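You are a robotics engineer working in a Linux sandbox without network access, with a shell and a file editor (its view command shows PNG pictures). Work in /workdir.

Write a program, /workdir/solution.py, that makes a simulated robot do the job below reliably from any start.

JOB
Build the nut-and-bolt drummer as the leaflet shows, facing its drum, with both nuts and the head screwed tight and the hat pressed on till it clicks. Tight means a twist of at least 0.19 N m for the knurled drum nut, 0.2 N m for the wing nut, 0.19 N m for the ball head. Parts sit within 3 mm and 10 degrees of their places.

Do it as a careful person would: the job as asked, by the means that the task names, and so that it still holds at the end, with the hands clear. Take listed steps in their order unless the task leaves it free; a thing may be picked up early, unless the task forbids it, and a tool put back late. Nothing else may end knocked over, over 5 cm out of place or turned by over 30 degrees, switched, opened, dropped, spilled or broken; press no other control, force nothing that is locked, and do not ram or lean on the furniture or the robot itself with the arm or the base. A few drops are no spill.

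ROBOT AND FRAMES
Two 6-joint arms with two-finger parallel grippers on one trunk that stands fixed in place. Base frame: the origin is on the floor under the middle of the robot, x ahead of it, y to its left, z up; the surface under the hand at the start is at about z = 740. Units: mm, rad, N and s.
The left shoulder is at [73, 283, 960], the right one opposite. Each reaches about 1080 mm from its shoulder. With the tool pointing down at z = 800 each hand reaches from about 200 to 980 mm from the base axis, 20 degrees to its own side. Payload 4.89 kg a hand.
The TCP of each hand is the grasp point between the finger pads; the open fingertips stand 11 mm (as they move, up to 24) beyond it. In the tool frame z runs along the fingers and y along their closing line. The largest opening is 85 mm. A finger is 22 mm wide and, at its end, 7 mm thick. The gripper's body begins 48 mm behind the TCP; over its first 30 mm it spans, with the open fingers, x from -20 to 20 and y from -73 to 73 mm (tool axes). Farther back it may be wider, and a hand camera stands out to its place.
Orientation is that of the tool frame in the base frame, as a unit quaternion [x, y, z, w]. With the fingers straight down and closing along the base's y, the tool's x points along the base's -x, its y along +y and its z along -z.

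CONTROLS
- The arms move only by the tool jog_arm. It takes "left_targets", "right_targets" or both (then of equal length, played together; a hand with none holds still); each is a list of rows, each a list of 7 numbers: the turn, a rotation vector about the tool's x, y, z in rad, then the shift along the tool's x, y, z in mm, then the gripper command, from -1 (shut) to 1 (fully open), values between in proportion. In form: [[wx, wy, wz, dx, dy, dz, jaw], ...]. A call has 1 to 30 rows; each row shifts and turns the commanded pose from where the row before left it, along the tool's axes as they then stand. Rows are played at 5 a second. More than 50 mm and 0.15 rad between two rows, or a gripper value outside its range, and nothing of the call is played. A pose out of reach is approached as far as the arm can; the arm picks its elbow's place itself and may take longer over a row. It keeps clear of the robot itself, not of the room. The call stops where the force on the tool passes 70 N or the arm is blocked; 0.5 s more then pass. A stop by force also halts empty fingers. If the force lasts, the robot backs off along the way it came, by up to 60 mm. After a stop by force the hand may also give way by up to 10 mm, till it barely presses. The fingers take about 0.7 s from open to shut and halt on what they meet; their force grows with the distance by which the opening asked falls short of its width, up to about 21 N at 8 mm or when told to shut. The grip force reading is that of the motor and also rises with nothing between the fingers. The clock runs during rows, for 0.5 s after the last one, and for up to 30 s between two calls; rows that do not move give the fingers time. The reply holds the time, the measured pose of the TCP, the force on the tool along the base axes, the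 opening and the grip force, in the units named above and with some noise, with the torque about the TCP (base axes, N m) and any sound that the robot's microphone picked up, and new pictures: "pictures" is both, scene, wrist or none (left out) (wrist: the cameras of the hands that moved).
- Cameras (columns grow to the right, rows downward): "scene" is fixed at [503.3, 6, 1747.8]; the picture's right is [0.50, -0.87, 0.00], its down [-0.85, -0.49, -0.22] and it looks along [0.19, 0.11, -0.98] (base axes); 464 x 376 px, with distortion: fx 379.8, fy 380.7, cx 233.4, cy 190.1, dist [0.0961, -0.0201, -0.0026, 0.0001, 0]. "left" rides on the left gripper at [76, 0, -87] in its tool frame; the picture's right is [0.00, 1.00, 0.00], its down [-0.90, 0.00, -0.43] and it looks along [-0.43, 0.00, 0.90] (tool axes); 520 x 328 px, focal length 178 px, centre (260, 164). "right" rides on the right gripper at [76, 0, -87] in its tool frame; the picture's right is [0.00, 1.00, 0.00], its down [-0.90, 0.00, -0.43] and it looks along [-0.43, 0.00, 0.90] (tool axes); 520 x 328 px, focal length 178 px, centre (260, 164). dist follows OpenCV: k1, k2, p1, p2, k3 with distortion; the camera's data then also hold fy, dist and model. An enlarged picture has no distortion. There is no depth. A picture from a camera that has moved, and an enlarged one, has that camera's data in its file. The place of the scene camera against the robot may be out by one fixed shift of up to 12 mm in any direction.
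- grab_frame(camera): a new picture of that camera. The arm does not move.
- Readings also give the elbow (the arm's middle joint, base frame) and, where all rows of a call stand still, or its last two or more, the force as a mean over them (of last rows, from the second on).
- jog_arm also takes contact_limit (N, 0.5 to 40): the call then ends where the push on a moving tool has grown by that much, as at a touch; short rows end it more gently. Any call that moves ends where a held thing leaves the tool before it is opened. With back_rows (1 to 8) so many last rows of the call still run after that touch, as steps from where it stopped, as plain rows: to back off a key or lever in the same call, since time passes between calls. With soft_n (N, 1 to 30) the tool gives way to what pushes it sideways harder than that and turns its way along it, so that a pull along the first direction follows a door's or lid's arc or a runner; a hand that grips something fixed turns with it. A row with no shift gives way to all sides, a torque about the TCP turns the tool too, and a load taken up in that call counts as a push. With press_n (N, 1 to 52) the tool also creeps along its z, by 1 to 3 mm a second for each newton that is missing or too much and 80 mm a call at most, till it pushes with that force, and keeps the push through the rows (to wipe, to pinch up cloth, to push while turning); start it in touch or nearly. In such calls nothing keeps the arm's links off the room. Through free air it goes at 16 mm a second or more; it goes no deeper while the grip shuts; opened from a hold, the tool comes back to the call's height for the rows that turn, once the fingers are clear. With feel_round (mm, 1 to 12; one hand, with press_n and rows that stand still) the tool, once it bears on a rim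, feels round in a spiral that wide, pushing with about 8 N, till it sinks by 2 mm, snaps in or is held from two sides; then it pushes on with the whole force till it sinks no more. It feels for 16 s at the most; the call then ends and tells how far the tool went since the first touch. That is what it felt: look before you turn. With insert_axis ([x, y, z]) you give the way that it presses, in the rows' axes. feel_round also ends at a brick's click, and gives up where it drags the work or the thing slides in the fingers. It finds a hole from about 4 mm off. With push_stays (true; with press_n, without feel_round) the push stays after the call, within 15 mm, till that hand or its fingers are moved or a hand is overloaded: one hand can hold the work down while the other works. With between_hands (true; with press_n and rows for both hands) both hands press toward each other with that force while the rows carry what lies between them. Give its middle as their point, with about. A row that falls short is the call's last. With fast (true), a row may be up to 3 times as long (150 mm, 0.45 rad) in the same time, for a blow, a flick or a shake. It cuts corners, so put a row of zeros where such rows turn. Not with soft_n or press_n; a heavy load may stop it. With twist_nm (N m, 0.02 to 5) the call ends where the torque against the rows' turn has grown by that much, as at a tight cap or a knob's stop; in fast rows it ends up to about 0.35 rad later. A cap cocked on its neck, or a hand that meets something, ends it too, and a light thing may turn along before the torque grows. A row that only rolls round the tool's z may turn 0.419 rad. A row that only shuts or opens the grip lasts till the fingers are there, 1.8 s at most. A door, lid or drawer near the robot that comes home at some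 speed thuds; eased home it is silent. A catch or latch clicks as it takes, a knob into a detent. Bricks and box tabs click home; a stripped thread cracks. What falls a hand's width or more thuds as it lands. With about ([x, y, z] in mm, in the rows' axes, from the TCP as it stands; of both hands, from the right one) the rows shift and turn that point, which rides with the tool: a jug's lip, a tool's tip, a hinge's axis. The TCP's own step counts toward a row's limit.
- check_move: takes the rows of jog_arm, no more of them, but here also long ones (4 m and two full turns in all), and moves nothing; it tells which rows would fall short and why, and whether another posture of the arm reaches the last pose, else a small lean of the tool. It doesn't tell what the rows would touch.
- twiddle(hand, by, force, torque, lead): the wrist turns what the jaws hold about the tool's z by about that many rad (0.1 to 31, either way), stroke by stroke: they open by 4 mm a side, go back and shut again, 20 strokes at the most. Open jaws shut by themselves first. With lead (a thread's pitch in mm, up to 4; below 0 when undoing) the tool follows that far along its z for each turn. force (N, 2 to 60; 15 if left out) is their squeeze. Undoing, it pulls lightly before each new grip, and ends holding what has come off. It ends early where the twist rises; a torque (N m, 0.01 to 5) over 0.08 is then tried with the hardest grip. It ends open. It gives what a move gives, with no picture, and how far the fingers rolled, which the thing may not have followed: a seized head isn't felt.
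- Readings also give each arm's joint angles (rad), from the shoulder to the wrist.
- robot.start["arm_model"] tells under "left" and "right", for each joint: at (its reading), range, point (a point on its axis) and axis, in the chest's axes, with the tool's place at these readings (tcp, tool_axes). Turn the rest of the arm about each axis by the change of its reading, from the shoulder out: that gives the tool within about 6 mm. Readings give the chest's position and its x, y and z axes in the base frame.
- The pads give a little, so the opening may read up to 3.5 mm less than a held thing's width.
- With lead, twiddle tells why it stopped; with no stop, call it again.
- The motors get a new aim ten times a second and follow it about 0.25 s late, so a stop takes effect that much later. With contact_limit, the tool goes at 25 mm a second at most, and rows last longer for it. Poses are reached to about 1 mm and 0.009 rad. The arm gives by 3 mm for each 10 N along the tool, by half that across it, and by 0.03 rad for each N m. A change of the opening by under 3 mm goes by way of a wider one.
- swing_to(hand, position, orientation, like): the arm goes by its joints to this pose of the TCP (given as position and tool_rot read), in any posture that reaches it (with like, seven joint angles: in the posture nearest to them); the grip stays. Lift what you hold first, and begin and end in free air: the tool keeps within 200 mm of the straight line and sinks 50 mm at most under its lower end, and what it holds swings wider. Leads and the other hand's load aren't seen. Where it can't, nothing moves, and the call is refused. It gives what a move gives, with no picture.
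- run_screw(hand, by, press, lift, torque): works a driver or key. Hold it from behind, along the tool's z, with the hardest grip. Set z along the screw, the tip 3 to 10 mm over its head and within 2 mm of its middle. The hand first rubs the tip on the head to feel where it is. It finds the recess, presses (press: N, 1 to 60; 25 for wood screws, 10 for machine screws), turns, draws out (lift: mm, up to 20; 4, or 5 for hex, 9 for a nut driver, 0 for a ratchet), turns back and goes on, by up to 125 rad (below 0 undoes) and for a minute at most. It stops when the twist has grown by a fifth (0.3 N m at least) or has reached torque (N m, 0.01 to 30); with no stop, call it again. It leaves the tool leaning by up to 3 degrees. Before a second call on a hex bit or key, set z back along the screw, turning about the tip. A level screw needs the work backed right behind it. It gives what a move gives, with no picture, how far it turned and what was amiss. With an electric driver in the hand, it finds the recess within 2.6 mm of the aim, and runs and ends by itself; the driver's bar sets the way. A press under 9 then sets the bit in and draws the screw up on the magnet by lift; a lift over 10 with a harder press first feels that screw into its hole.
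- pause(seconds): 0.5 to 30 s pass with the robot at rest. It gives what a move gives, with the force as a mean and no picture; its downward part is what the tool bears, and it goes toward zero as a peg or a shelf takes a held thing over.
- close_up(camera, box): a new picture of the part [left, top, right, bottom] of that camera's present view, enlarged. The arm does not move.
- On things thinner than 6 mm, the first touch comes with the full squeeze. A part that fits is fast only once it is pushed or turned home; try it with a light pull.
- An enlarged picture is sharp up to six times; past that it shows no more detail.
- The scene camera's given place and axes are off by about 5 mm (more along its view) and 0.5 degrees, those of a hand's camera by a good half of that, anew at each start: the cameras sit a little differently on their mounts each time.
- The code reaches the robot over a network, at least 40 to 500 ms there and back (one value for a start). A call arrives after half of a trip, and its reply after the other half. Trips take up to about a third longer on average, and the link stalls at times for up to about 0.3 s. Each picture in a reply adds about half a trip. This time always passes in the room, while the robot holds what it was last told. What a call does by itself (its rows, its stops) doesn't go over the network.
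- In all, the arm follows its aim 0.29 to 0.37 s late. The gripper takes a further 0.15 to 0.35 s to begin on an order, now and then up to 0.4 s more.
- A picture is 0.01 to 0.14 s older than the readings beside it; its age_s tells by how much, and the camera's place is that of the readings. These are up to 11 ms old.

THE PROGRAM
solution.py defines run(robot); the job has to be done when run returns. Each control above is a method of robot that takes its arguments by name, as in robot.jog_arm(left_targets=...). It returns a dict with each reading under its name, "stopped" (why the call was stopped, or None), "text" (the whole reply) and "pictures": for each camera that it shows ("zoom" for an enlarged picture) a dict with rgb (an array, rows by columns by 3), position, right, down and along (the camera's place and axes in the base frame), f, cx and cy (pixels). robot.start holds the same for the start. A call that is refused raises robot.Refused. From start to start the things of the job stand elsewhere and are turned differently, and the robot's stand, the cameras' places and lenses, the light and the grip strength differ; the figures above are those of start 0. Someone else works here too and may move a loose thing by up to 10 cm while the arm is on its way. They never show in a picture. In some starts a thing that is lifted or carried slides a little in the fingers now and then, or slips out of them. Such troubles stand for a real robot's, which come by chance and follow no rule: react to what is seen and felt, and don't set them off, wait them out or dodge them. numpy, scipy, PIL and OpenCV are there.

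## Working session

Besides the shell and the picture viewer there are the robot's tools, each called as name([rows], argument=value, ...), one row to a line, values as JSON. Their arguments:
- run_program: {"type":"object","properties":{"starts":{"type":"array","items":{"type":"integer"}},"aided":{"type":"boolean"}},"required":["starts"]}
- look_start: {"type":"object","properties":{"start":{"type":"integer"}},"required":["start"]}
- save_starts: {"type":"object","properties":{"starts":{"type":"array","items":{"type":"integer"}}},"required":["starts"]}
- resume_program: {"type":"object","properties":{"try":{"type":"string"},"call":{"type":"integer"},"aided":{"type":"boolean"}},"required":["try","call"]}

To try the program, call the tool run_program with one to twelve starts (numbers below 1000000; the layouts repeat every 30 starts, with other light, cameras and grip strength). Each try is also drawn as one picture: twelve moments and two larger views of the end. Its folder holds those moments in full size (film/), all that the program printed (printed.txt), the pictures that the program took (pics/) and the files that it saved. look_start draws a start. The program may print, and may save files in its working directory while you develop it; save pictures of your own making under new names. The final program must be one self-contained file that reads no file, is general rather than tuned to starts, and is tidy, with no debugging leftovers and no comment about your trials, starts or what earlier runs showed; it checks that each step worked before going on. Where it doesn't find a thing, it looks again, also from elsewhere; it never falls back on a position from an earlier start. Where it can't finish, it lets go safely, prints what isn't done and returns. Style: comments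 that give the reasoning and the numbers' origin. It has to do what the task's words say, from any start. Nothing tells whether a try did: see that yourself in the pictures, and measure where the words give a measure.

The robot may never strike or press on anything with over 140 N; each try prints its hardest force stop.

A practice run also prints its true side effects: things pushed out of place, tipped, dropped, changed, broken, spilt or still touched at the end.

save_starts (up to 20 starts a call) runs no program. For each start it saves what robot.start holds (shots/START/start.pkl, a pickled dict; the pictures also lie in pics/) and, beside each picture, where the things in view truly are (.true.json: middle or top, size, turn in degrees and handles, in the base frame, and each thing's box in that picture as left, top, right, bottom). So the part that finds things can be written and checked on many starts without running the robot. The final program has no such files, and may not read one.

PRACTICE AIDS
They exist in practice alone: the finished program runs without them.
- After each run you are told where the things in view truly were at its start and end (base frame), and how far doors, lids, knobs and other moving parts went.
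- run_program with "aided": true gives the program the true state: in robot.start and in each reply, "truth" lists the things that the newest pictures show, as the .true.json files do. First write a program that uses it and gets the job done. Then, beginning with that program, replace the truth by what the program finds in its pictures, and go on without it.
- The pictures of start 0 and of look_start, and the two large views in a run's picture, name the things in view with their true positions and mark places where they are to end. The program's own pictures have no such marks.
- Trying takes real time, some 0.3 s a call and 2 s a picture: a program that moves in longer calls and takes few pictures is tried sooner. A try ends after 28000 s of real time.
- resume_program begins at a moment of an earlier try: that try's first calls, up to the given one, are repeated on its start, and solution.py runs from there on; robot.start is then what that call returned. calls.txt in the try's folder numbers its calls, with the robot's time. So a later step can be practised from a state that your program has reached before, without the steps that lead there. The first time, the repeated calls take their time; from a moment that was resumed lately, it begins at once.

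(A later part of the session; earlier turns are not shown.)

View /tmp/a.png

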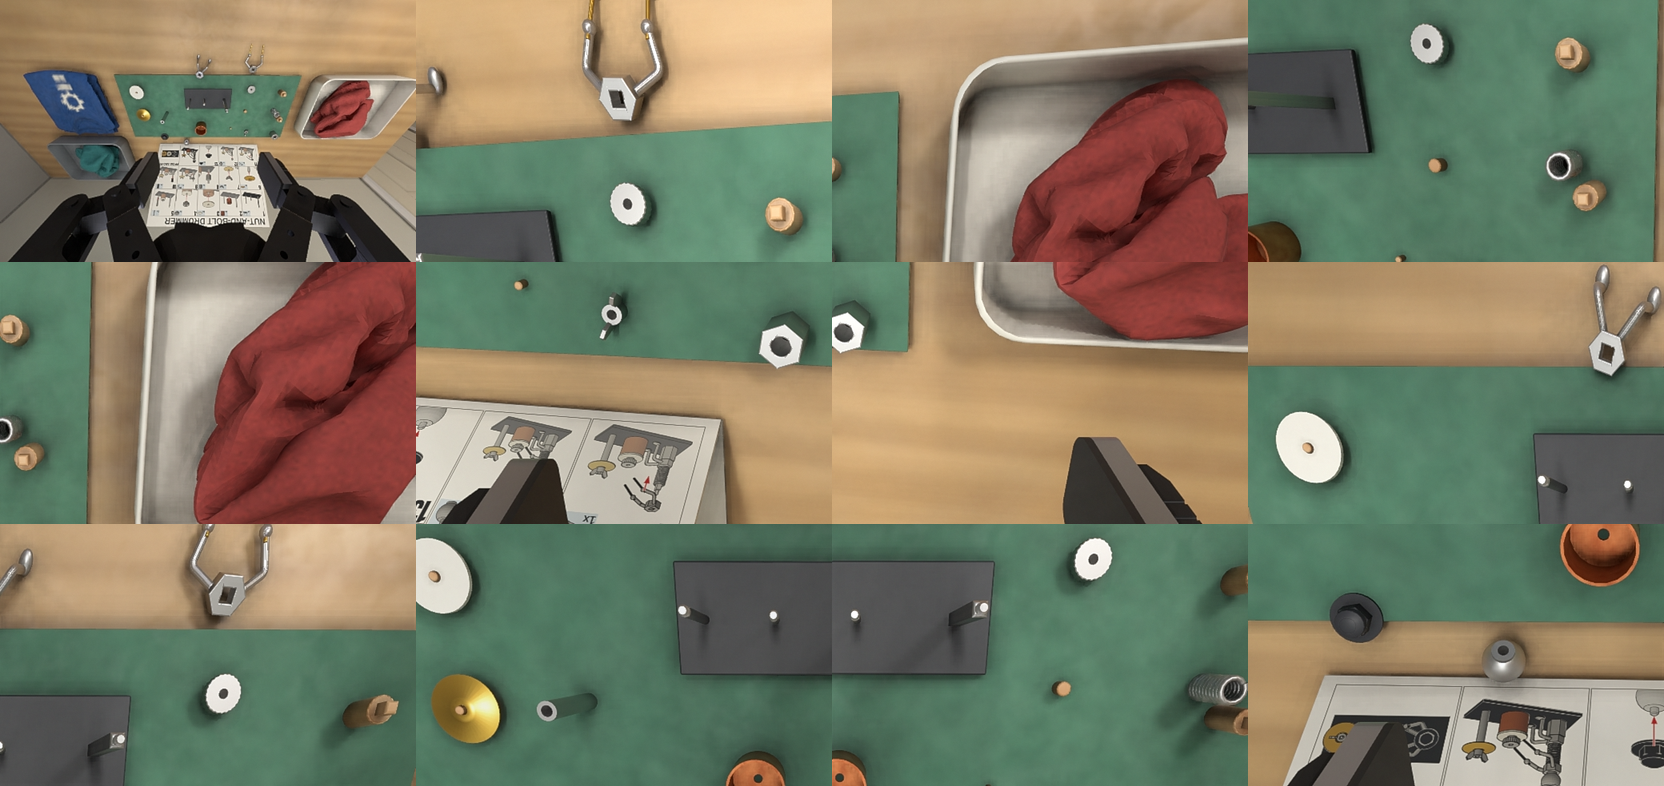

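```bash
cd /workdir && ls -la . src dev runs && cat build.sh
```

```text
.:
total 88
drwxr-xr-x  9 agent agent  4096 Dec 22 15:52 .
drwxr-xr-x 22 root  root   4096 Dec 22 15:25 ..
drwxr-xr-x  2 agent agent  4096 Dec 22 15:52 __pycache__
-rwxr-xr-x  1 agent agent   279 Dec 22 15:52 build.sh
drwxr-xr-x  2 agent agent  4096 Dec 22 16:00 dev
-rw-r--r--  1 agent agent   706 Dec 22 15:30 mont.py
drwxr-xr-x  2 agent agent  4096 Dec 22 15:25 pics
drwxr-xr-x 12 agent agent  4096 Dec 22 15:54 runs
drwxr-xr-x 22 agent agent  4096 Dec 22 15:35 shots
-rw-r--r--  1 agent agent 37828 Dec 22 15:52 solution.py
drwxr-xr-x  2 agent agent  4096 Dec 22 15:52 src
drwxr-xr-x  3 agent agent  4096 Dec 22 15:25 start0

dev:
total 52
drwxr-xr-x 2 agent agent 4096 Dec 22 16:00 .
drwxr-xr-x 9 agent agent 4096 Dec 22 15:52 ..
-rw-r--r-- 1 agent agent  446 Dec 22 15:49 cams.pkl
-rw-r--r-- 1 agent agent 1295 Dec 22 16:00 cams7.pkl
-rw-r--r-- 1 agent agent 2901 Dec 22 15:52 collect.py
-rw-r--r-- 1 agent agent 2497 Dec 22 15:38 lib0.py
-rw-r--r-- 1 agent agent 1181 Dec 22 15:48 m_base.py
-rw-r--r-- 1 agent agent 1184 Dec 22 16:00 m_cal.py
-rw-r--r-- 1 agent agent 3577 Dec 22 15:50 m_parts.py
-rw-r--r-- 1 agent agent 1561 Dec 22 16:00 rec.py
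-rw-r--r-- 1 agent agent 4186 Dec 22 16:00 tools.py
-rw-r--r-- 1 agent agent  290 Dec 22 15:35 truth.py

runs:
total 48
drwxr-xr-x 12 agent agent 4096 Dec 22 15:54 .
drwxr-xr-x  9 agent agent 4096 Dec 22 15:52 ..
drwxr-xr-x  4 agent agent 4096 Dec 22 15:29 002_start0
drwxr-xr-x  4 agent agent 4096 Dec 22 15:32 003_start0
drwxr-xr-x  4 agent agent 4096 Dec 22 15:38 005_start1
drwxr-xr-x  4 agent agent 4096 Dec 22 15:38 005_start17
drwxr-xr-x  4 agent agent 4096 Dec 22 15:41 006_start1
drwxr-xr-x  4 agent agent 4096 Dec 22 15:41 006_start17
drwxr-xr-x  4 agent agent 4096 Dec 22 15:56 007_start11
drwxr-xr-x  4 agent agent 4096 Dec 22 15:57 007_start19
drwxr-xr-x  4 agent agent 4096 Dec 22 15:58 007_start5
drwxr-xr-x  4 agent agent 4096 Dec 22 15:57 007_start6

src:
total 48
drwxr-xr-x 2 agent agent  4096 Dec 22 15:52 .
drwxr-xr-x 9 agent agent  4096 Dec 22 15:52 ..
-rw-r--r-- 1 agent agent  2204 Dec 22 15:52 a_geometry.py
-rw-r--r-- 1 agent agent  9722 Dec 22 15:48 b_shape.py
-rw-r--r-- 1 agent agent  6711 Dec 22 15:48 d_vision.py
-rw-r--r-- 1 agent agent 15586 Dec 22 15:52 e_arm.py
#!/bin/bash
# usage: build.sh [extra dev files]; no args = final program
cd /workdir; if [ $# -gt 0 ]; then echo 'import os; os.environ["OPENBLAS_NUM_THREADS"]="1"' > solution.py; else : > solution.py; fi
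cat src/*.py "$@" >> solution.py; python3 -m py_compile solution.py; date
```

```bash
cd /workdir && cat src/a_geometry.py src/b_shape.py
```

```text
import itertools
from functools import cached_property, lru_cache

import cv2
import numpy as np
from scipy.optimize import linear_sum_assignment
from scipy.spatial import ConvexHull
from scipy.spatial.transform import Rotation

# ----------------------------------------------------------------------------
# Rigid motions. A pose is a 4 x 4 matrix; lengths are in mm, angles in rad.
# ----------------------------------------------------------------------------

X, Y, Z = np.eye(3)
DEG = np.pi / 180


def unit(v):
    v = np.asarray(v, float)
    return v / (np.linalg.norm(v, axis=-1, keepdims=True) + 1e-12)


def dot(a, b):
    return np.einsum("...i,...i->...", a, b)


def pose(rotation=np.eye(3), position=(0, 0, 0)):
    T = np.eye(4)
    T[:3, :3], T[:3, 3] = rotation, position
    return T


def shift(v):
    return pose(position=v)


def turn(rotvec):
    return pose(cv2.Rodrigues(np.asarray(rotvec, float))[0])


def inverse(T):
    return pose(T[:3, :3].T, -T[:3, :3].T @ T[:3, 3])


def apply(T, points):
    return np.asarray(points) @ T[:3, :3].T + T[:3, 3]


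def rotvec_of(T):
    return Rotation.from_matrix(T[:3, :3]).as_rotvec()


def turn_about(point, rotvec):
    return shift(point) @ turn(rotvec) @ shift(-np.asarray(point))


def angle(a, b):
    return np.arccos(np.clip(dot(unit(a), unit(b)), -1, 1))


def square_to(v):
    """Some unit vector at right angles to v."""
    return unit(np.cross(v, X if abs(unit(v)[0]) < 0.8 else Y))


def swing(a, b):
    """The rotation vector of the shortest turn from direction a to direction b."""
    axis = np.cross(unit(a), unit(b))
    return angle(a, b) * (unit(axis) if np.linalg.norm(axis) > 1e-9 else square_to(a))


def heading(azimuth, tilt=np.pi / 2):
    """The unit vector that leans from the vertical by tilt toward azimuth."""
    return np.array([np.cos(azimuth) * np.sin(tilt), np.sin(azimuth) * np.sin(tilt), np.cos(tilt)])


def sphere_points(n):
    """n directions spread evenly (a Fibonacci spiral)."""
    k = np.arange(n) + 0.5
    return heading(k * np.pi * (3 - 5 ** 0.5), np.arccos(1 - 2 * k / n)).T


def lattice(*axes):
    return np.stack(np.meshgrid(*axes, indexing="ij"), -1).reshape(-1, len(axes))


# ----------------------------------------------------------------------------
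# Shapes: solids that know which of their edges a camera sees.
# ----------------------------------------------------------------------------

def polygon_depth(points, polygon):
    """How far 2-D points lie inside a polygon (below 0: outside)."""
    nearest = np.full(len(points), np.inf)
    inside = np.zeros(len(points), bool)
    for a, b in zip(polygon, np.roll(polygon, -1, 0)):
        d, e = points - a, b - a
        t = np.clip(d @ e / (e @ e + 1e-12), 0, 1)
        nearest = np.minimum(nearest, np.hypot(*(d - t[:, None] * e).T))
        if e[1]:
            inside ^= ((d[:, 1] < 0) != (d[:, 1] < e[1])) & (d[:, 0] < d[:, 1] * e[0] / e[1])
    return np.where(inside, nearest, -nearest)


def regular(n, across_flats):
    """A regular polygon with a flat facing +x."""
    return heading((np.arange(n) + 0.5) * 2 * np.pi / n, np.full(n, np.pi / 2))[:2].T \
        * across_flats / 2 / np.cos(np.pi / n)


def rectangle(x0, x1, y0, y1):
    return np.array([(x0, y0), (x1, y0), (x1, y1), (x0, y1)], float)


class Shape:
    """A union of simple solids, less its bores.

    Sharp edges are kept as sample points. Round surfaces are kept as rings
    and balls, since their outline depends on where the camera is.
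    """

    def __init__(self, spacing=1.0, voxel=0.5):
        self.spacing, self.voxel = spacing, voxel
        self.creases = np.zeros((0, 7))     # point, tangent, length
        self.rings = np.zeros((0, 9))       # centre, axis, radius, flare, length
        self.balls = []                     # centre, half axes, lowest z, highest z
        self.solids, self.bores = [], []    # depth functions
        self.extremes = []

    def _samples(self, length):
        n = max(1, int(length / self.spacing + 0.437))
        return (np.arange(n)[:, None] + 0.5) / n, length / n

    @staticmethod
    def _grown(table, t, *columns):
        return np.vstack([table, np.hstack([c + 0 * t for c in columns])])

    def line(self, a, b):
        a, b = np.array(a, float), np.array(b, float)
        t, step = self._samples(np.linalg.norm(b - a))
        self.creases = self._grown(self.creases, t, a + t * (b - a), unit(b - a), step)
        return self

    def circle(self, centre, radius):
        t, step = self._samples(2 * np.pi * radius)
        out = np.cos(2 * np.pi * t) * X + np.sin(2 * np.pi * t) * Y
        self.creases = self._grown(self.creases, t, centre + radius * out, np.cross(Z, out), step)
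        return self

    def _cone(self, a, b, ra, rb):
        length = np.linalg.norm(b - a)
        t, step = self._samples(np.hypot(length, rb - ra))
        self.rings = self._grown(self.rings, t, a + t * (b - a), unit(b - a),
                                 ra + t * (rb - ra), (rb - ra) / length, step)

    def lathe(self, profile, at=(0, 0)):
        """A solid turned about a vertical axis; profile lists (radius, z) from the bottom up."""
        foot = np.array([*at, 0.0])
        path = np.array([(0, profile[0][1]), *profile, (0, profile[-1][1])], float)
        for before, here, after in zip(path, path[1:], path[2:]):
            if angle(here - before, after - here) > 35 * DEG:
                self.circle(foot + here[1] * Z, here[0])
            if after[1] > here[1]:
                self._cone(foot + here[1] * Z, foot + after[1] * Z, here[0], after[0])
        section = np.vstack([path[1:-1], path[-2:0:-1] * (-1, 1)])
        self.solids.append(lambda p: polygon_depth(
            np.c_[np.hypot(*(p - foot)[:, :2].T), p[:, 2]], section))
        self.extremes += [foot + (r, r, z) for r, z in section]
        return self

    def prism(self, polygon, z0, z1, frame=np.eye(4), bore=False):
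        """A polygon drawn out along the z of frame; as a bore it is cut out instead."""
        polygon = np.array(polygon, float)
        for a, b in zip(polygon, np.roll(polygon, -1, 0)):
            low, high, low_next, high_next = apply(frame, [(*a, z0), (*a, z1), (*b, z0), (*b, z1)])
            self.line(low, low_next).line(high, high_next)
            if not bore:
                self.line(low, high)
                self.extremes += [low, high]

        def depth(p):
            p = apply(inverse(frame), p)
            along = np.minimum(p[:, 2] - z0, z1 - p[:, 2]) + (5 if bore else 0)
            return np.minimum(polygon_depth(p[:, :2], polygon), along)
        (self.bores if bore else self.solids).append(depth)
        return self

    def drill(self, diameter, z0, z1):
        """A round hole along z, right through."""
        self.bores.append(lambda p: diameter / 2 - np.hypot(p[:, 0], p[:, 1]))
        return self.circle(z0 * Z, diameter / 2).circle(z1 * Z, diameter / 2)

    def wire(self, path, radius):
        path = np.array(path, float)
        for a, b in zip(path, path[1:]):
            self._cone(a, b, radius, radius)

            def depth(p, a=a, e=b - a):
                t = np.clip((p - a) @ e / (e @ e), 0, 1)
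                return radius - np.linalg.norm(p - a - t[:, None] * e, axis=1)
            self.solids.append(depth)
        self.extremes += [path.min(0) - radius, path.max(0) + radius]
        return self

    def ball(self, centre, half_axes, z0=-np.inf, z1=np.inf):
        """A ball or an egg, cut off flat below z0 and above z1."""
        centre, half_axes = np.array(centre, float), np.ones(3) * half_axes
        self.balls.append((centre, half_axes, z0, z1))
        self.solids.append(lambda p: np.minimum(
            (1 - np.linalg.norm((p - centre) / half_axes, axis=1)) * half_axes.min(),
            np.minimum(p[:, 2] - z0, z1 - p[:, 2])))
        self.extremes += [centre - half_axes, centre + half_axes]
        return self

    def depth(self, points):
        """How far points lie inside the material."""
        depth = np.full(len(points), -np.inf)
        for solid in self.solids:
            depth = np.maximum(depth, solid(points))
        for bore in self.bores:
            depth = np.minimum(depth, -bore(points))
        return depth

    @cached_property
    def grid(self):
        """The corner and the depths of a voxel grid with an empty border."""
        low = np.min(self.extremes, 0) - 2 * self.voxel
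        axes = [np.arange(a, b + 3 * self.voxel, self.voxel)
                for a, b in zip(low, np.max(self.extremes, 0))]
        return low, self.depth(lattice(*axes)).reshape([len(a) for a in axes]).astype(np.float32)

    @cached_property
    def skin(self):
        """Points all over the surface."""
        low, depth = self.grid
        return low + self.voxel * np.argwhere((depth > -0.3 * self.voxel) & (depth < 0.7 * self.voxel))

    @cached_property
    def middle(self):
        """The middle of the bounding box."""
        return (self.skin.min(0) + self.skin.max(0)) / 2

    @cached_property
    def radius(self):
        return np.linalg.norm(self.skin - self.middle, axis=1).max()

    @cached_property
    def hull(self):
        return ConvexHull(self.skin)

    def hides(self, points, eye):
        """Whether material lies between each point and the eye (all in the shape's frame)."""
        low, depth = self.grid
        size = np.array(depth.shape)
        start = ((points - low) / self.voxel + 0.5).astype(np.float32)
        way = (unit(eye - points) + 1e-6).astype(np.float32)
        # Only the stretch of each ray inside the grid is walked.
        a, b = (0.1 - start) / way, (size.astype(np.float32) - 0.1 - start) / way
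        enter, leave = np.maximum(np.minimum(a, b).max(1), 0), np.maximum(a, b).min(1)
        crosses = enter < leave
        steps = np.linspace(0, 1, 48, dtype=np.float32) ** 1.4
        t = enter[crosses, None] + (leave - enter)[crosses, None] * steps
        i, j, k = ((start[crosses, c, None] + way[crosses, c, None] * t).astype(np.int32)
                   for c in range(3))
        hidden = np.zeros(len(points), bool)
        # A ray that only grazes the surface, as at an outline, is not stopped.
        hidden[crosses] = depth.take((i * size[1] + j) * size[2] + k, mode="clip").max(1) \
            > 0.75 * self.voxel
        return hidden

    def all_edges(self, eye):
        """Rows of (point, tangent, length) for creases and outlines, hidden ones too."""
        rows = [self.creases]
        centre, axis = self.rings[:, :3], self.rings[:, 3:6]
        radius, flare, length = self.rings[:, 6:].T
        height = dot(eye - centre, axis)
        toward = eye - centre - height[:, None] * axis
        # A cone's outline is where its surface normal is square to the line of sight.
        cos = (radius + flare * height) / (np.linalg.norm(toward, axis=1) + 1e-9)
        toward = unit(toward)
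        aside = np.cross(axis, toward) * np.sqrt(np.clip(1 - cos ** 2, 0, 1))[:, None]
        for sign in (1, -1):
            out = toward * cos[:, None] + sign * aside
            rows.append(np.c_[centre + radius[:, None] * out, unit(axis + flare[:, None] * out),
                              length][abs(cos) < 1])
        for centre, half_axes, z0, z1 in self.balls:
            e = (eye - centre) / half_axes
            t, step = self._samples(2 * np.pi * half_axes.mean())
            u = square_to(e)
            v = np.cross(unit(e), u)
            cos, sin = np.cos(2 * np.pi * t), np.sin(2 * np.pi * t)
            p = centre + half_axes * (e / (e @ e) + (cos * u + sin * v) * np.sqrt(1 - 1 / (e @ e)))
            rows.append(np.c_[p, unit(half_axes * (cos * v - sin * u)), step + 0 * t]
                        [(p[:, 2] > z0) & (p[:, 2] < z1)])
        return np.vstack(rows)

    def edges(self, eye):
        rows = self.all_edges(eye)
        return rows[~self.hides(rows[:, :3], eye)]
```

```bash
cd /workdir && cat src/d_vision.py src/e_arm.py
```

```text
# ----------------------------------------------------------------------------
# Fitting shapes to pictures. The steel mirrors whatever it lies on, so its
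# colour tells little; its edges, seen from several sides, fix its pose.
# ----------------------------------------------------------------------------

# Mixes relative changes of R, G and B into brightness and two colour contrasts.
# Colour counts more, because shadows change the brightness alone.
CONTRASTS = np.array([[1 / 3, 1.2, 0], [1 / 3, -1.2, 0.9], [1 / 3, 0, -0.9]], np.float32)
DARK = 20.0     # grey levels added before dividing, so that grain in the dark is no edge


class View:
    """A picture with the pose of its camera and the things known to block its sight."""

    def __init__(self, picture, correction=np.eye(4), blockers=()):
        self.rgb = np.asarray(picture["rgb"], np.float32)
        axes = np.column_stack([picture[k] for k in ("right", "down", "along")])
        self.given = pose(Rotation.from_matrix(axes).as_matrix(), picture["position"])
        self.camera = self.given @ correction
        self.f = picture["f"]
        self.centre = np.array([picture["cx"], picture["cy"]]) - 0.5    # to array indices
        self.size = np.array(self.rgb.shape[1::-1])
        self.blockers = list(blockers)      # (shape, pose)
        self._blurred = {}

    @property
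    def eye(self):
        return self.camera[:3, 3]

    def blurred(self, sigma):
        sigma = max(0.8, round(sigma * 2) / 2)
        if sigma not in self._blurred:
            self._blurred[sigma] = cv2.GaussianBlur(self.rgb, (0, 0), sigma)
        return self._blurred[sigma]

    def project(self, points):
        """Pixels and depths of points."""
        q = (points - self.eye) @ self.camera[:3, :3]
        depth = np.maximum(q[..., 2], 1e-3)
        return self.centre + self.f * q[..., :2] / depth[..., None], depth

    def ground(self, pixels, z):
        """Where the rays through pixels meet the level z."""
        rays = np.c_[(pixels - self.centre) / self.f, np.ones(len(pixels))] @ self.camera[:3, :3].T
        return self.eye + rays * ((z - self.eye[2]) / np.minimum(rays[:, 2:], -1e-3))

    def shows(self, points):
        pixels, _ = self.project(points)
        shown = ((pixels > 2) & (pixels < self.size - 3)).all(1)
        for shape, T in self.blockers:
            back = inverse(T)
            shown[shown] = ~shape.hides(apply(back, points[shown]), apply(back, self.eye))
        return shown

    def trace(self, points, tangents, lengths):
        """For edge samples: pixel, normal in the picture, mm per pixel, length as seen."""
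        pixels, depth = self.project(points)
        along = (self.project(points + 0.01 * tangents)[0] - pixels) * 100
        scale = depth / self.f
        seen = lengths * np.linalg.norm(along, axis=-1) * scale
        return pixels, unit(along)[..., ::-1] * (1, -1), scale, seen

    def outline(self, shape, T):
        """The edge points of the shape at pose T that this view shows, and their trace."""
        rows = shape.edges(apply(inverse(T), self.eye))
        points = apply(T, rows[:, :3])
        shown = self.shows(points)
        return points[shown], *self.trace(points[shown], rows[shown, 3:6] @ T[:3, :3].T, rows[shown, 6])

    def contrast(self, pixels, normals, offsets, sigma):
        """The height of the step in the picture, as a share, at offsets along the normals."""
        step = offsets[1] - offsets[0]
        wider = np.r_[offsets[0] - step, offsets, offsets[-1] + step]
        where = (pixels[:, None] + normals[:, None] * wider[:, None]).astype(np.float32)
        colours = cv2.remap(self.blurred(sigma), where, None, cv2.INTER_LINEAR,
                            borderMode=cv2.BORDER_REPLICATE)
        slope = (colours[:, 2:] - colours[:, :-2]) / (colours.mean(1, keepdims=True) + DARK) @ CONTRASTS
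        # A step blurred by s pixels has the slope 1 / (2.5 s); the lens adds about 1 pixel.
        return np.sqrt(dot(slope, slope)) * (2.5 * np.hypot(sigma, 1) / (2 * step))

    def nearest_edges(self, pixels, normals, reach):
        """For each sample the way (pixels) to the likeliest edge in reach, and the trust in it."""
        step = max(0.7, reach / 8)
        half = max(4, int(round(reach / step)))
        offsets = np.arange(-half, half + 1) * step
        height = self.contrast(pixels, normals, offsets, min(0.8 * step, 3))
        left, mid, right = height[:, :-2], height[:, 1:-1], height[:, 2:]
        # Sharpening leaves a faint echo beside a strong edge; that is no edge.
        peak = (mid >= left) & (mid > right) & (mid > 0.5 * cv2.dilate(height, np.ones((1, 9)))[:, 1:-1])
        trust = peak * mid ** 2 / (mid ** 2 + 0.15 ** 2)
        best = np.argmax(trust * np.exp(-0.5 * (offsets[1:-1] / (0.6 * half * step)) ** 2), 1)
        i = np.arange(len(best)), best
        between = 0.5 * (left[i] - right[i]) / np.minimum(left[i] - 2 * mid[i] + right[i], -1e-6)
        return offsets[best + 1] + step * np.clip(between, -0.5, 0.5), trust[i]

    def misfit(self, shape, T, reach):
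        """Edge points, the direction and way (mm) each should move, and its weight."""
        points, pixels, normals, scale, seen = self.outline(shape, T)
        if not len(points):
            return points, points, seen, seen
        reach = max(reach, 2.5 * scale.mean())
        way, trust = self.nearest_edges(pixels, normals, reach / scale.mean())
        way = way * scale
        across = np.c_[normals, -dot(normals, pixels - self.centre) / self.f] @ self.camera[:3, :3].T
        return points, across, way, seen * trust / (1 + (way / (0.3 * reach)) ** 2)


def fit(shape, T, views, reaches=(3, 3, 2, 2, 1.3, 1.3, 0.8, 0.8, 0.6), prior=None):
    """Move the shape from pose T until its edges lie on those in the views.

    Each round looks for edges within its reach (mm). A prior (pose, 6 x 6
    stiffness for turn and shift of the middle) pulls toward that pose.
    """
    damping = np.diag([0.3 * shape.radius ** 2] * 3 + [1.0] * 3) * 0.3
    for reach in reaches:
        middle = apply(T, shape.middle)
        A, b = damping.copy(), np.zeros(6)
        for view in views:
            points, across, way, weight = view.misfit(shape, T, reach)
            J = np.c_[np.cross(points - middle, across), across]
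            A += J.T @ (J * weight[:, None])
            b += J.T @ (weight * way)
        if prior is not None:
            wanted, stiffness = prior
            A += stiffness
            b += stiffness @ np.r_[rotvec_of(wanted @ inverse(T)), apply(wanted, shape.middle) - middle]
        step = np.linalg.solve(A, b)
        T = shift(step[3:]) @ turn_about(middle, step[:3]) @ T
    return T


# ----------------------------------------------------------------------------
# The arms.
# ----------------------------------------------------------------------------

DOWN = pose(np.diag([-1.0, 1, -1]))     # fingers down, the camera on the robot's side
OPEN = 85.0


class Trouble(Exception):
    """A step didn't work."""


class Kinematics:
    """Closed-form joint angles of one arm, in the posture that it starts in."""

    def __init__(self, model, chest):
        point, axis, tcp = np.array(model["point"]), np.array(model["axis"]), np.array(model["tcp"])
        # The right arm is the mirror image of the left one, so all is worked out for the left.
        self.mirror = np.diag([1, np.sign(point[0, 1]), 1, 1])
        self.pivot = apply(self.mirror, point[0] + chest)
        self.offset = abs((tcp - point[0]) @ axis[1])
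        self.upper, self.fore = (np.linalg.norm(np.cross(point[b] - point[a], axis[1]))
                                 for a, b in ((1, 3), (3, 4)))
        self.link = abs((tcp - point[4]) @ axis[5])
        self.tool = np.linalg.norm(np.cross(tcp - point[5], axis[5]))
        self.range = np.delete(model["range"], 2, 0) + (0.06, -0.06)
        # The elbow keeps off its stretched singularity and off the fold where the hand meets the arm.
        self.range[2] = 0.25, 2.62

    def solve(self, T):
        """The six angles and points along the wrist and forearm, or None out of reach."""
        T = self.mirror @ T @ self.mirror
        x, z = T[:3, 0], T[:3, 2]
        wrist = T[:3, 3] - self.tool * z - self.pivot
        distance = np.hypot(*wrist[:2])
        if distance < 1.5 * self.offset:
            return None
        pan = np.arctan2(wrist[1], wrist[0]) + np.arcsin(self.offset / distance)
        ahead, aside = heading(pan), heading(pan + np.pi / 2)
        link = unit(np.cross(z, aside))
        inner = wrist - self.link * link
        u, v = inner @ ahead, inner[2]
        cos = (u * u + v * v - self.upper ** 2 - self.fore ** 2) / (2 * self.upper * self.fore)
        if abs(cos) > 1 or abs(z @ aside) > 0.95:
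            return None
        elbow = np.arccos(cos)
        lift = np.arctan2(u, v) - np.arctan2(self.fore * np.sin(elbow), self.upper + self.fore * cos)
        q = np.array([-pan, lift, elbow, lift + elbow - np.arctan2(-link[2], link @ ahead),
                      np.pi / 2 + np.arcsin(z @ aside), np.arctan2(np.cross(link, x) @ z, -link @ x)])
        if (q < self.range[:, 0]).any() or (q > self.range[:, 1]).any():
            return None
        back = -(ahead * np.sin(lift + elbow) + Z * np.cos(lift + elbow))
        end = inner + self.offset * aside
        spine = [wrist + 60 * z, wrist, (wrist + inner) / 2, inner, (inner + end) / 2,
                 *(end + back * d for d in (0, 70, 140, 210))]
        return q, apply(self.mirror, np.array(spine) + self.pivot)

    def orientation(self, q):
        """The tool's orientation at the joint angles q."""
        T = turn(-Z * q[0]) @ turn(Y * (q[1] + q[2] - q[3])) @ turn(X * (q[4] - np.pi / 2)) \
            @ turn(Z * q[5]) @ DOWN
        return self.mirror @ T @ self.mirror


def fingertip(opening):
    """How far the fingertips stand beyond the TCP: they swing on 57 mm links, from 11 to 24 mm."""
    return np.sqrt(57.0 ** 2 - (opening / 2 - 5.5) ** 2) - 32.6


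def finger_boxes(opening):
    """Boxes (x0, x1, y0, y1, z0, z1) round the +y finger: pad, its backing, then the linkage."""
    y, z = opening / 2, fingertip(opening)
    return [(-11, 11, y, y + 7.5, z - 38, z),
            (-8, 8, y + 7, y + 14.5, z - 25, z - 6),
            (-8, 8, y + 7, y + 18, z - 40, z - 25),
            (-20, 20, y + 1.5, y + 15, z - 55, z - 39),
            (-14, 14, y + 7, y + 31, z - 58, z - 42),
            (-20, 20, 0, max(63, y + 31), -95, -48)]


def box_skin(box, spacing):
    axes = [np.linspace(a, b, int(np.ceil((b - a) / spacing)) + 1) for a, b in np.reshape(box, (3, 2))]
    points = lattice(*axes)
    return points[((points == box[::2]) | (points == box[1::2])).any(1)]


def both_fingers(points):
    return np.vstack([points, points * (1, -1, 1)])


# The hand behind the fingers, measured in a picture from the other hand: the round
# housing, the camera, its stalk and the small box opposite.
HOUSING = np.vstack([
    [38 * heading(a) + z * Z for a in np.arange(0, 6.2, 0.24) for z in np.arange(-80, -200, -9)],
    box_skin((61, 97, -15, 15, -112, -77), 8), box_skin((36, 65, -6, 6, -120, -98), 8),
    box_skin((-54, -29, -22, 22, -118, -76), 8)])
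LINK_BALL = 55 * sphere_points(50)      # the wrist and the forearm are about 100 mm thick


@lru_cache(maxsize=None)
def finger_clouds(opening):
    """Points on the slim ends of the fingers, and on their linkage."""
    boxes = finger_boxes(opening)
    return (both_fingers(np.vstack([box_skin(b, 2.5) for b in boxes[:3]])),
            both_fingers(np.vstack([box_skin(b, 5.5) for b in boxes[3:]])))


class Relief:
    """The height of the table and all on it, in 1 mm cells, to keep the arms clear of it."""

    CORNER, CELLS = np.array([100, -800]), (1250, 1700)

    def __init__(self, heights):
        self.heights = heights
        self._widened = {}

    @classmethod
    def level(cls, z):
        return cls(np.full(cls.CELLS, z, np.float32))

    def cells(self, points):
        ij = np.clip((points[..., :2] - self.CORNER + 0.5).astype(int), 0, np.subtract(self.CELLS, 1))
        return ij[..., 0], ij[..., 1]

    def raised(self, points):
        """A copy that reaches up to these points."""
        heights = self.heights.copy()
        np.maximum.at(heights, self.cells(points), points[:, 2].astype(np.float32))
        return Relief(heights)

    def height(self, points, margin=0):
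        """The greatest height within margin mm of each point."""
        if margin not in self._widened:
            form = cv2.MORPH_ELLIPSE if 1 < margin < 10 else cv2.MORPH_RECT
            self._widened[margin] = cv2.dilate(
                self.heights, cv2.getStructuringElement(form, (2 * margin + 1,) * 2))
        return self._widened[margin][self.cells(points)]

    def gap(self, points, margin=0):
        return (points[:, 2] - self.height(points, margin)).min()


class Arm:
    """One arm with its gripper and its camera."""

    JOINT_STEP = 0.1 * DEG      # the joint readings at rest are all multiples of this
    CAMERA = pose(np.array([[0, 1, 0], [-0.903, 0, -0.43], [-0.43, 0, 0.903]]).T, (76, 0, -87.5))
    PICTURE = np.array([520, 328])

    def __init__(self, robot, side):
        self.robot, self.side = robot, side
        self.kinematics = Kinematics(robot.start["arm_model"][side], robot.start["chest position"])
        self.focal = robot.start["pictures"][side]["f"]
        self.correction = np.eye(4)     # from the camera's given pose to its true one
        self.aim = OPEN                 # the opening asked for
        self.load = None                # points of what is held, in the tool frame
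        self.read(robot.start)

    def read(self, reply):
        def value(name):
            return np.array(reply[f"{self.side}_{name}"])
        self.pose = pose(Rotation.from_quat(value("tool_rot")).as_matrix(), value("position"))
        self.joints = np.delete(value("joint angles"), 2)
        self.opening = float(value("opening"))
        self.force, self.torque = value("wrist_force"), value("wrist_torque")
        return reply

    def fits(self, T, relief, openings=None, spare=0, load=None):
        """Whether the arm reaches T and is clear of the relief there, with spare mm in hand."""
        if load is not None and relief.gap(apply(T, load), spare) < spare:
            return False
        # The margins grow with the distance from the fingertips, as the hand's model gets rougher.
        for opening in openings or (self.opening,):
            tips, linkage = finger_clouds(round(opening))
            if relief.gap(apply(T, tips), 1 + spare) < 0.5 + spare \
                    or relief.gap(apply(T, linkage), 3 + spare) < 2 + spare:
                return False
        if relief.gap(apply(T, HOUSING), 6 + spare) < 4 + spare:
            return False
        solution = self.kinematics.solve(T)
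        return solution is not None and relief.gap((solution[1][:, None] + LINK_BALL).reshape(-1, 3), 15) > 5

    def rows(self, path):
        jaw = float(np.clip(self.aim / OPEN * 2 - 1, -1, 1))
        steps = (inverse(a) @ b for a, b in zip([self.pose, *path], path))
        return [[*rotvec_of(step).tolist(), *step[:3, 3].tolist(), jaw] for step in steps]

    def play(self, path, rest=1, **options):
        """Follow a list of poses, then stand for some rows, since the arm lags its aim."""
        rows = self.rows([*path, *[path[-1] if len(path) else self.pose] * rest])
        for first in range(0, len(rows), 30):
            reply = self.read(self.robot.jog_arm(**{f"{self.side}_targets": rows[first:first + 30]},
                                                 **options))
            if reply["stopped"]:
                break
        return reply

    def line(self, a, b, step=45.0):
        """Poses along the straight way from a to b, within a row's limits."""
        way, rotvec = b[:3, 3] - a[:3, 3], rotvec_of(b @ inverse(a))
        n = int(max(1, np.ceil(np.linalg.norm(way) / step), np.ceil(np.linalg.norm(rotvec) / 0.14)))
        return [shift(way * k / n) @ turn_about(a[:3, 3], rotvec * k / n) @ a for k in range(1, n + 1)]

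    def sweep(self, a, b):
        """As line, but turning the way the joints do, so that the wrist stays in its range."""
        ends = [self.kinematics.solve(T) for T in (a, b)]
        if any(end is None for end in ends):
            return None
        for n in itertools.count(int(np.linalg.norm(b[:3, 3] - a[:3, 3]) / 49) + 1):
            path = [shift(a[:3, 3] + t * (b - a)[:3, 3])
                    @ self.kinematics.orientation(ends[0][0] + t * (ends[1][0] - ends[0][0]))
                    for t in np.arange(1, n) / n] + [b]
            if all(np.trace(p[:3, :3].T @ q[:3, :3]) > 1 + 2 * np.cos(0.147)
                   for p, q in zip([a, *path], path)):
                return path

    def go(self, T, step=45.0, **options):
        return self.play(self.line(self.pose, T, step), **options)

    def route(self, T, relief):
        """A clear way to T: up as far as needed, across, and down."""
        start = self.pose
        for z in min(start[2, 3], T[2, 3]) + np.arange(0, 400, 15):
            a, b = (shift(Z * max(0, z - end[2, 3])) @ end for end in (start, T))
            across = self.sweep(a, b)
            if across is None:
                continue
            checks = [p for u, v in zip([a, *across], across) for p in self.line(u, v, 16)]
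            if all(self.fits(p, relief, (self.opening, max(self.opening, self.aim)), 8, self.load)
                   for p in [a, *checks]):
                # A still row at each corner keeps the lagging arm from cutting it.
                return (self.line(start, a) + [a] if z > start[2, 3] else []) + across \
                    + ([b] + self.line(b, T, 30) if z > T[2, 3] else [])
        return None

    def travel(self, T, relief):
        path = self.route(T, relief)
        if path is None:
            raise Trouble(f"the {self.side} hand has no clear way")
        stopped = self.play(path)["stopped"]
        if stopped or np.linalg.norm((self.pose - T)[:3, 3]) > 8:
            raise Trouble(f"the {self.side} hand didn't arrive ({stopped})")

    def exact(self, T, point):
        """The pose nearest T that is a whole number of joint steps away.

        One step moves the hand by up to 1 mm; the best mix of steps brings the
        given point (tool frame) within about 0.1 mm, for a lean of 0.2 degrees.
        """
        centre = apply(self.pose, point)

        def moved(twist):
            return shift(twist[3:]) @ turn_about(centre, twist[:3]) @ self.pose
        near = [self.kinematics.solve(moved(twist)) for twist in np.vstack([np.zeros(6), 1e-5 * np.eye(6)])]
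        if any(solution is None for solution in near):
            return T
        to_steps = np.array([q - near[0][0] for q, _ in near[1:]]).T / 1e-5 / self.JOINT_STEP
        wanted = np.r_[rotvec_of(T @ inverse(self.pose)), apply(T, point) - centre]
        twists = (np.round(to_steps @ wanted) + lattice(*[range(-2, 3)] * 6)) @ np.linalg.inv(to_steps).T
        return moved(twists[np.linalg.norm((twists - wanted) * (35, 35, 20, 1, 1, 0.5), axis=1).argmin()])

    def grip(self, opening):
        self.aim = opening
        return self.play([], rest=2)

    def look(self, points=None, blockers=()):
        """A picture, enlarged as far as still shows the points."""
        if points is None:
            picture = self.robot.grab_frame(camera=self.side)["pictures"][self.side]
        else:
            q = apply(inverse(self.pose @ self.CAMERA @ self.correction), points)
            pixels = np.clip(self.PICTURE / 2 + self.focal * q[:, :2] / np.maximum(q[:, 2:], 1),
                             0, self.PICTURE)
            half = np.clip((np.ptp(pixels, axis=0) / self.PICTURE).max(), 1 / 6, 1) * self.PICTURE / 2
            middle = np.clip((pixels.min(0) + pixels.max(0)) / 2, half, self.PICTURE - half)
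            box = np.r_[middle - half, middle + half].round(2).tolist()
            picture = self.robot.close_up(camera=self.side, box=box)["pictures"]["zoom"]
        return View(picture, self.correction, [(Fingers(self.opening), self.pose), *blockers])

    def viewpoint(self, target, direction, distance, relief, yaw=None):
        """The handiest pose from which the camera sees target from about that direction."""
        now = np.arctan2(-self.pose[1, 0], -self.pose[0, 0])
        yaws = np.arange(-3, 4) * 30 * DEG if yaw is None else yaw * np.array([1, 0.8, 0.6])
        home = unit(apply(self.kinematics.mirror, self.kinematics.pivot) + 500 * Z - target)
        options = []
        # Rows 55 to 150 of the picture are well clear of the fingers and of its border.
        for rank, way in enumerate([direction, unit(direction + 0.4 * Z), unit(direction + 0.5 * home),
                                    unit(direction + 1.5 * home), unit(direction + 2 * Z), home]):
            for roll, col, row in itertools.product(yaws, (-0.6, -0.3, 0, 0.3, 0.6), (-0.6, -0.35, -0.08)):
                T = turn(Z * roll) @ DOWN
                lean = swing(T[:3, :3] @ self.CAMERA[:3, :3] @ (col, row, 1), -way)
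                T = turn(lean) @ T
                T = shift(target + distance * way - apply(T, self.CAMERA[:3, 3])) @ T
                options.append((2 * rank + np.linalg.norm(lean) + 0.5 * abs(col) + 0.5 * abs(row + 0.35)
                                + (0.3 * abs(roll - now) + 0.2 * abs(roll) if yaw is None
                                   else 2 * abs(roll - yaw)), T))
        for _, T in sorted(options, key=lambda option: option[0]):
            if self.fits(T, relief, (self.opening, max(self.opening, self.aim)), 10, self.load):
                return T
        return None


class Fingers:
    """The hand's own fingers, as something that blocks its camera's sight."""

    def __init__(self, opening):
        boxes = np.reshape(finger_boxes(opening), (-1, 3, 2)) + (-0.4, 0.4)
        self.boxes = np.vstack([boxes, boxes * np.array([1, -1, 1])[:, None]])

    def hides(self, points, eye):
        t = (self.boxes[:, None] - eye[:, None]) / (points - eye + 1e-9)[:, :, None]
        enter, leave = t.min(3).max(2), t.max(3).min(2)
        return ((enter < leave) & (enter < 1) & (leave > 0)).any(0)
```

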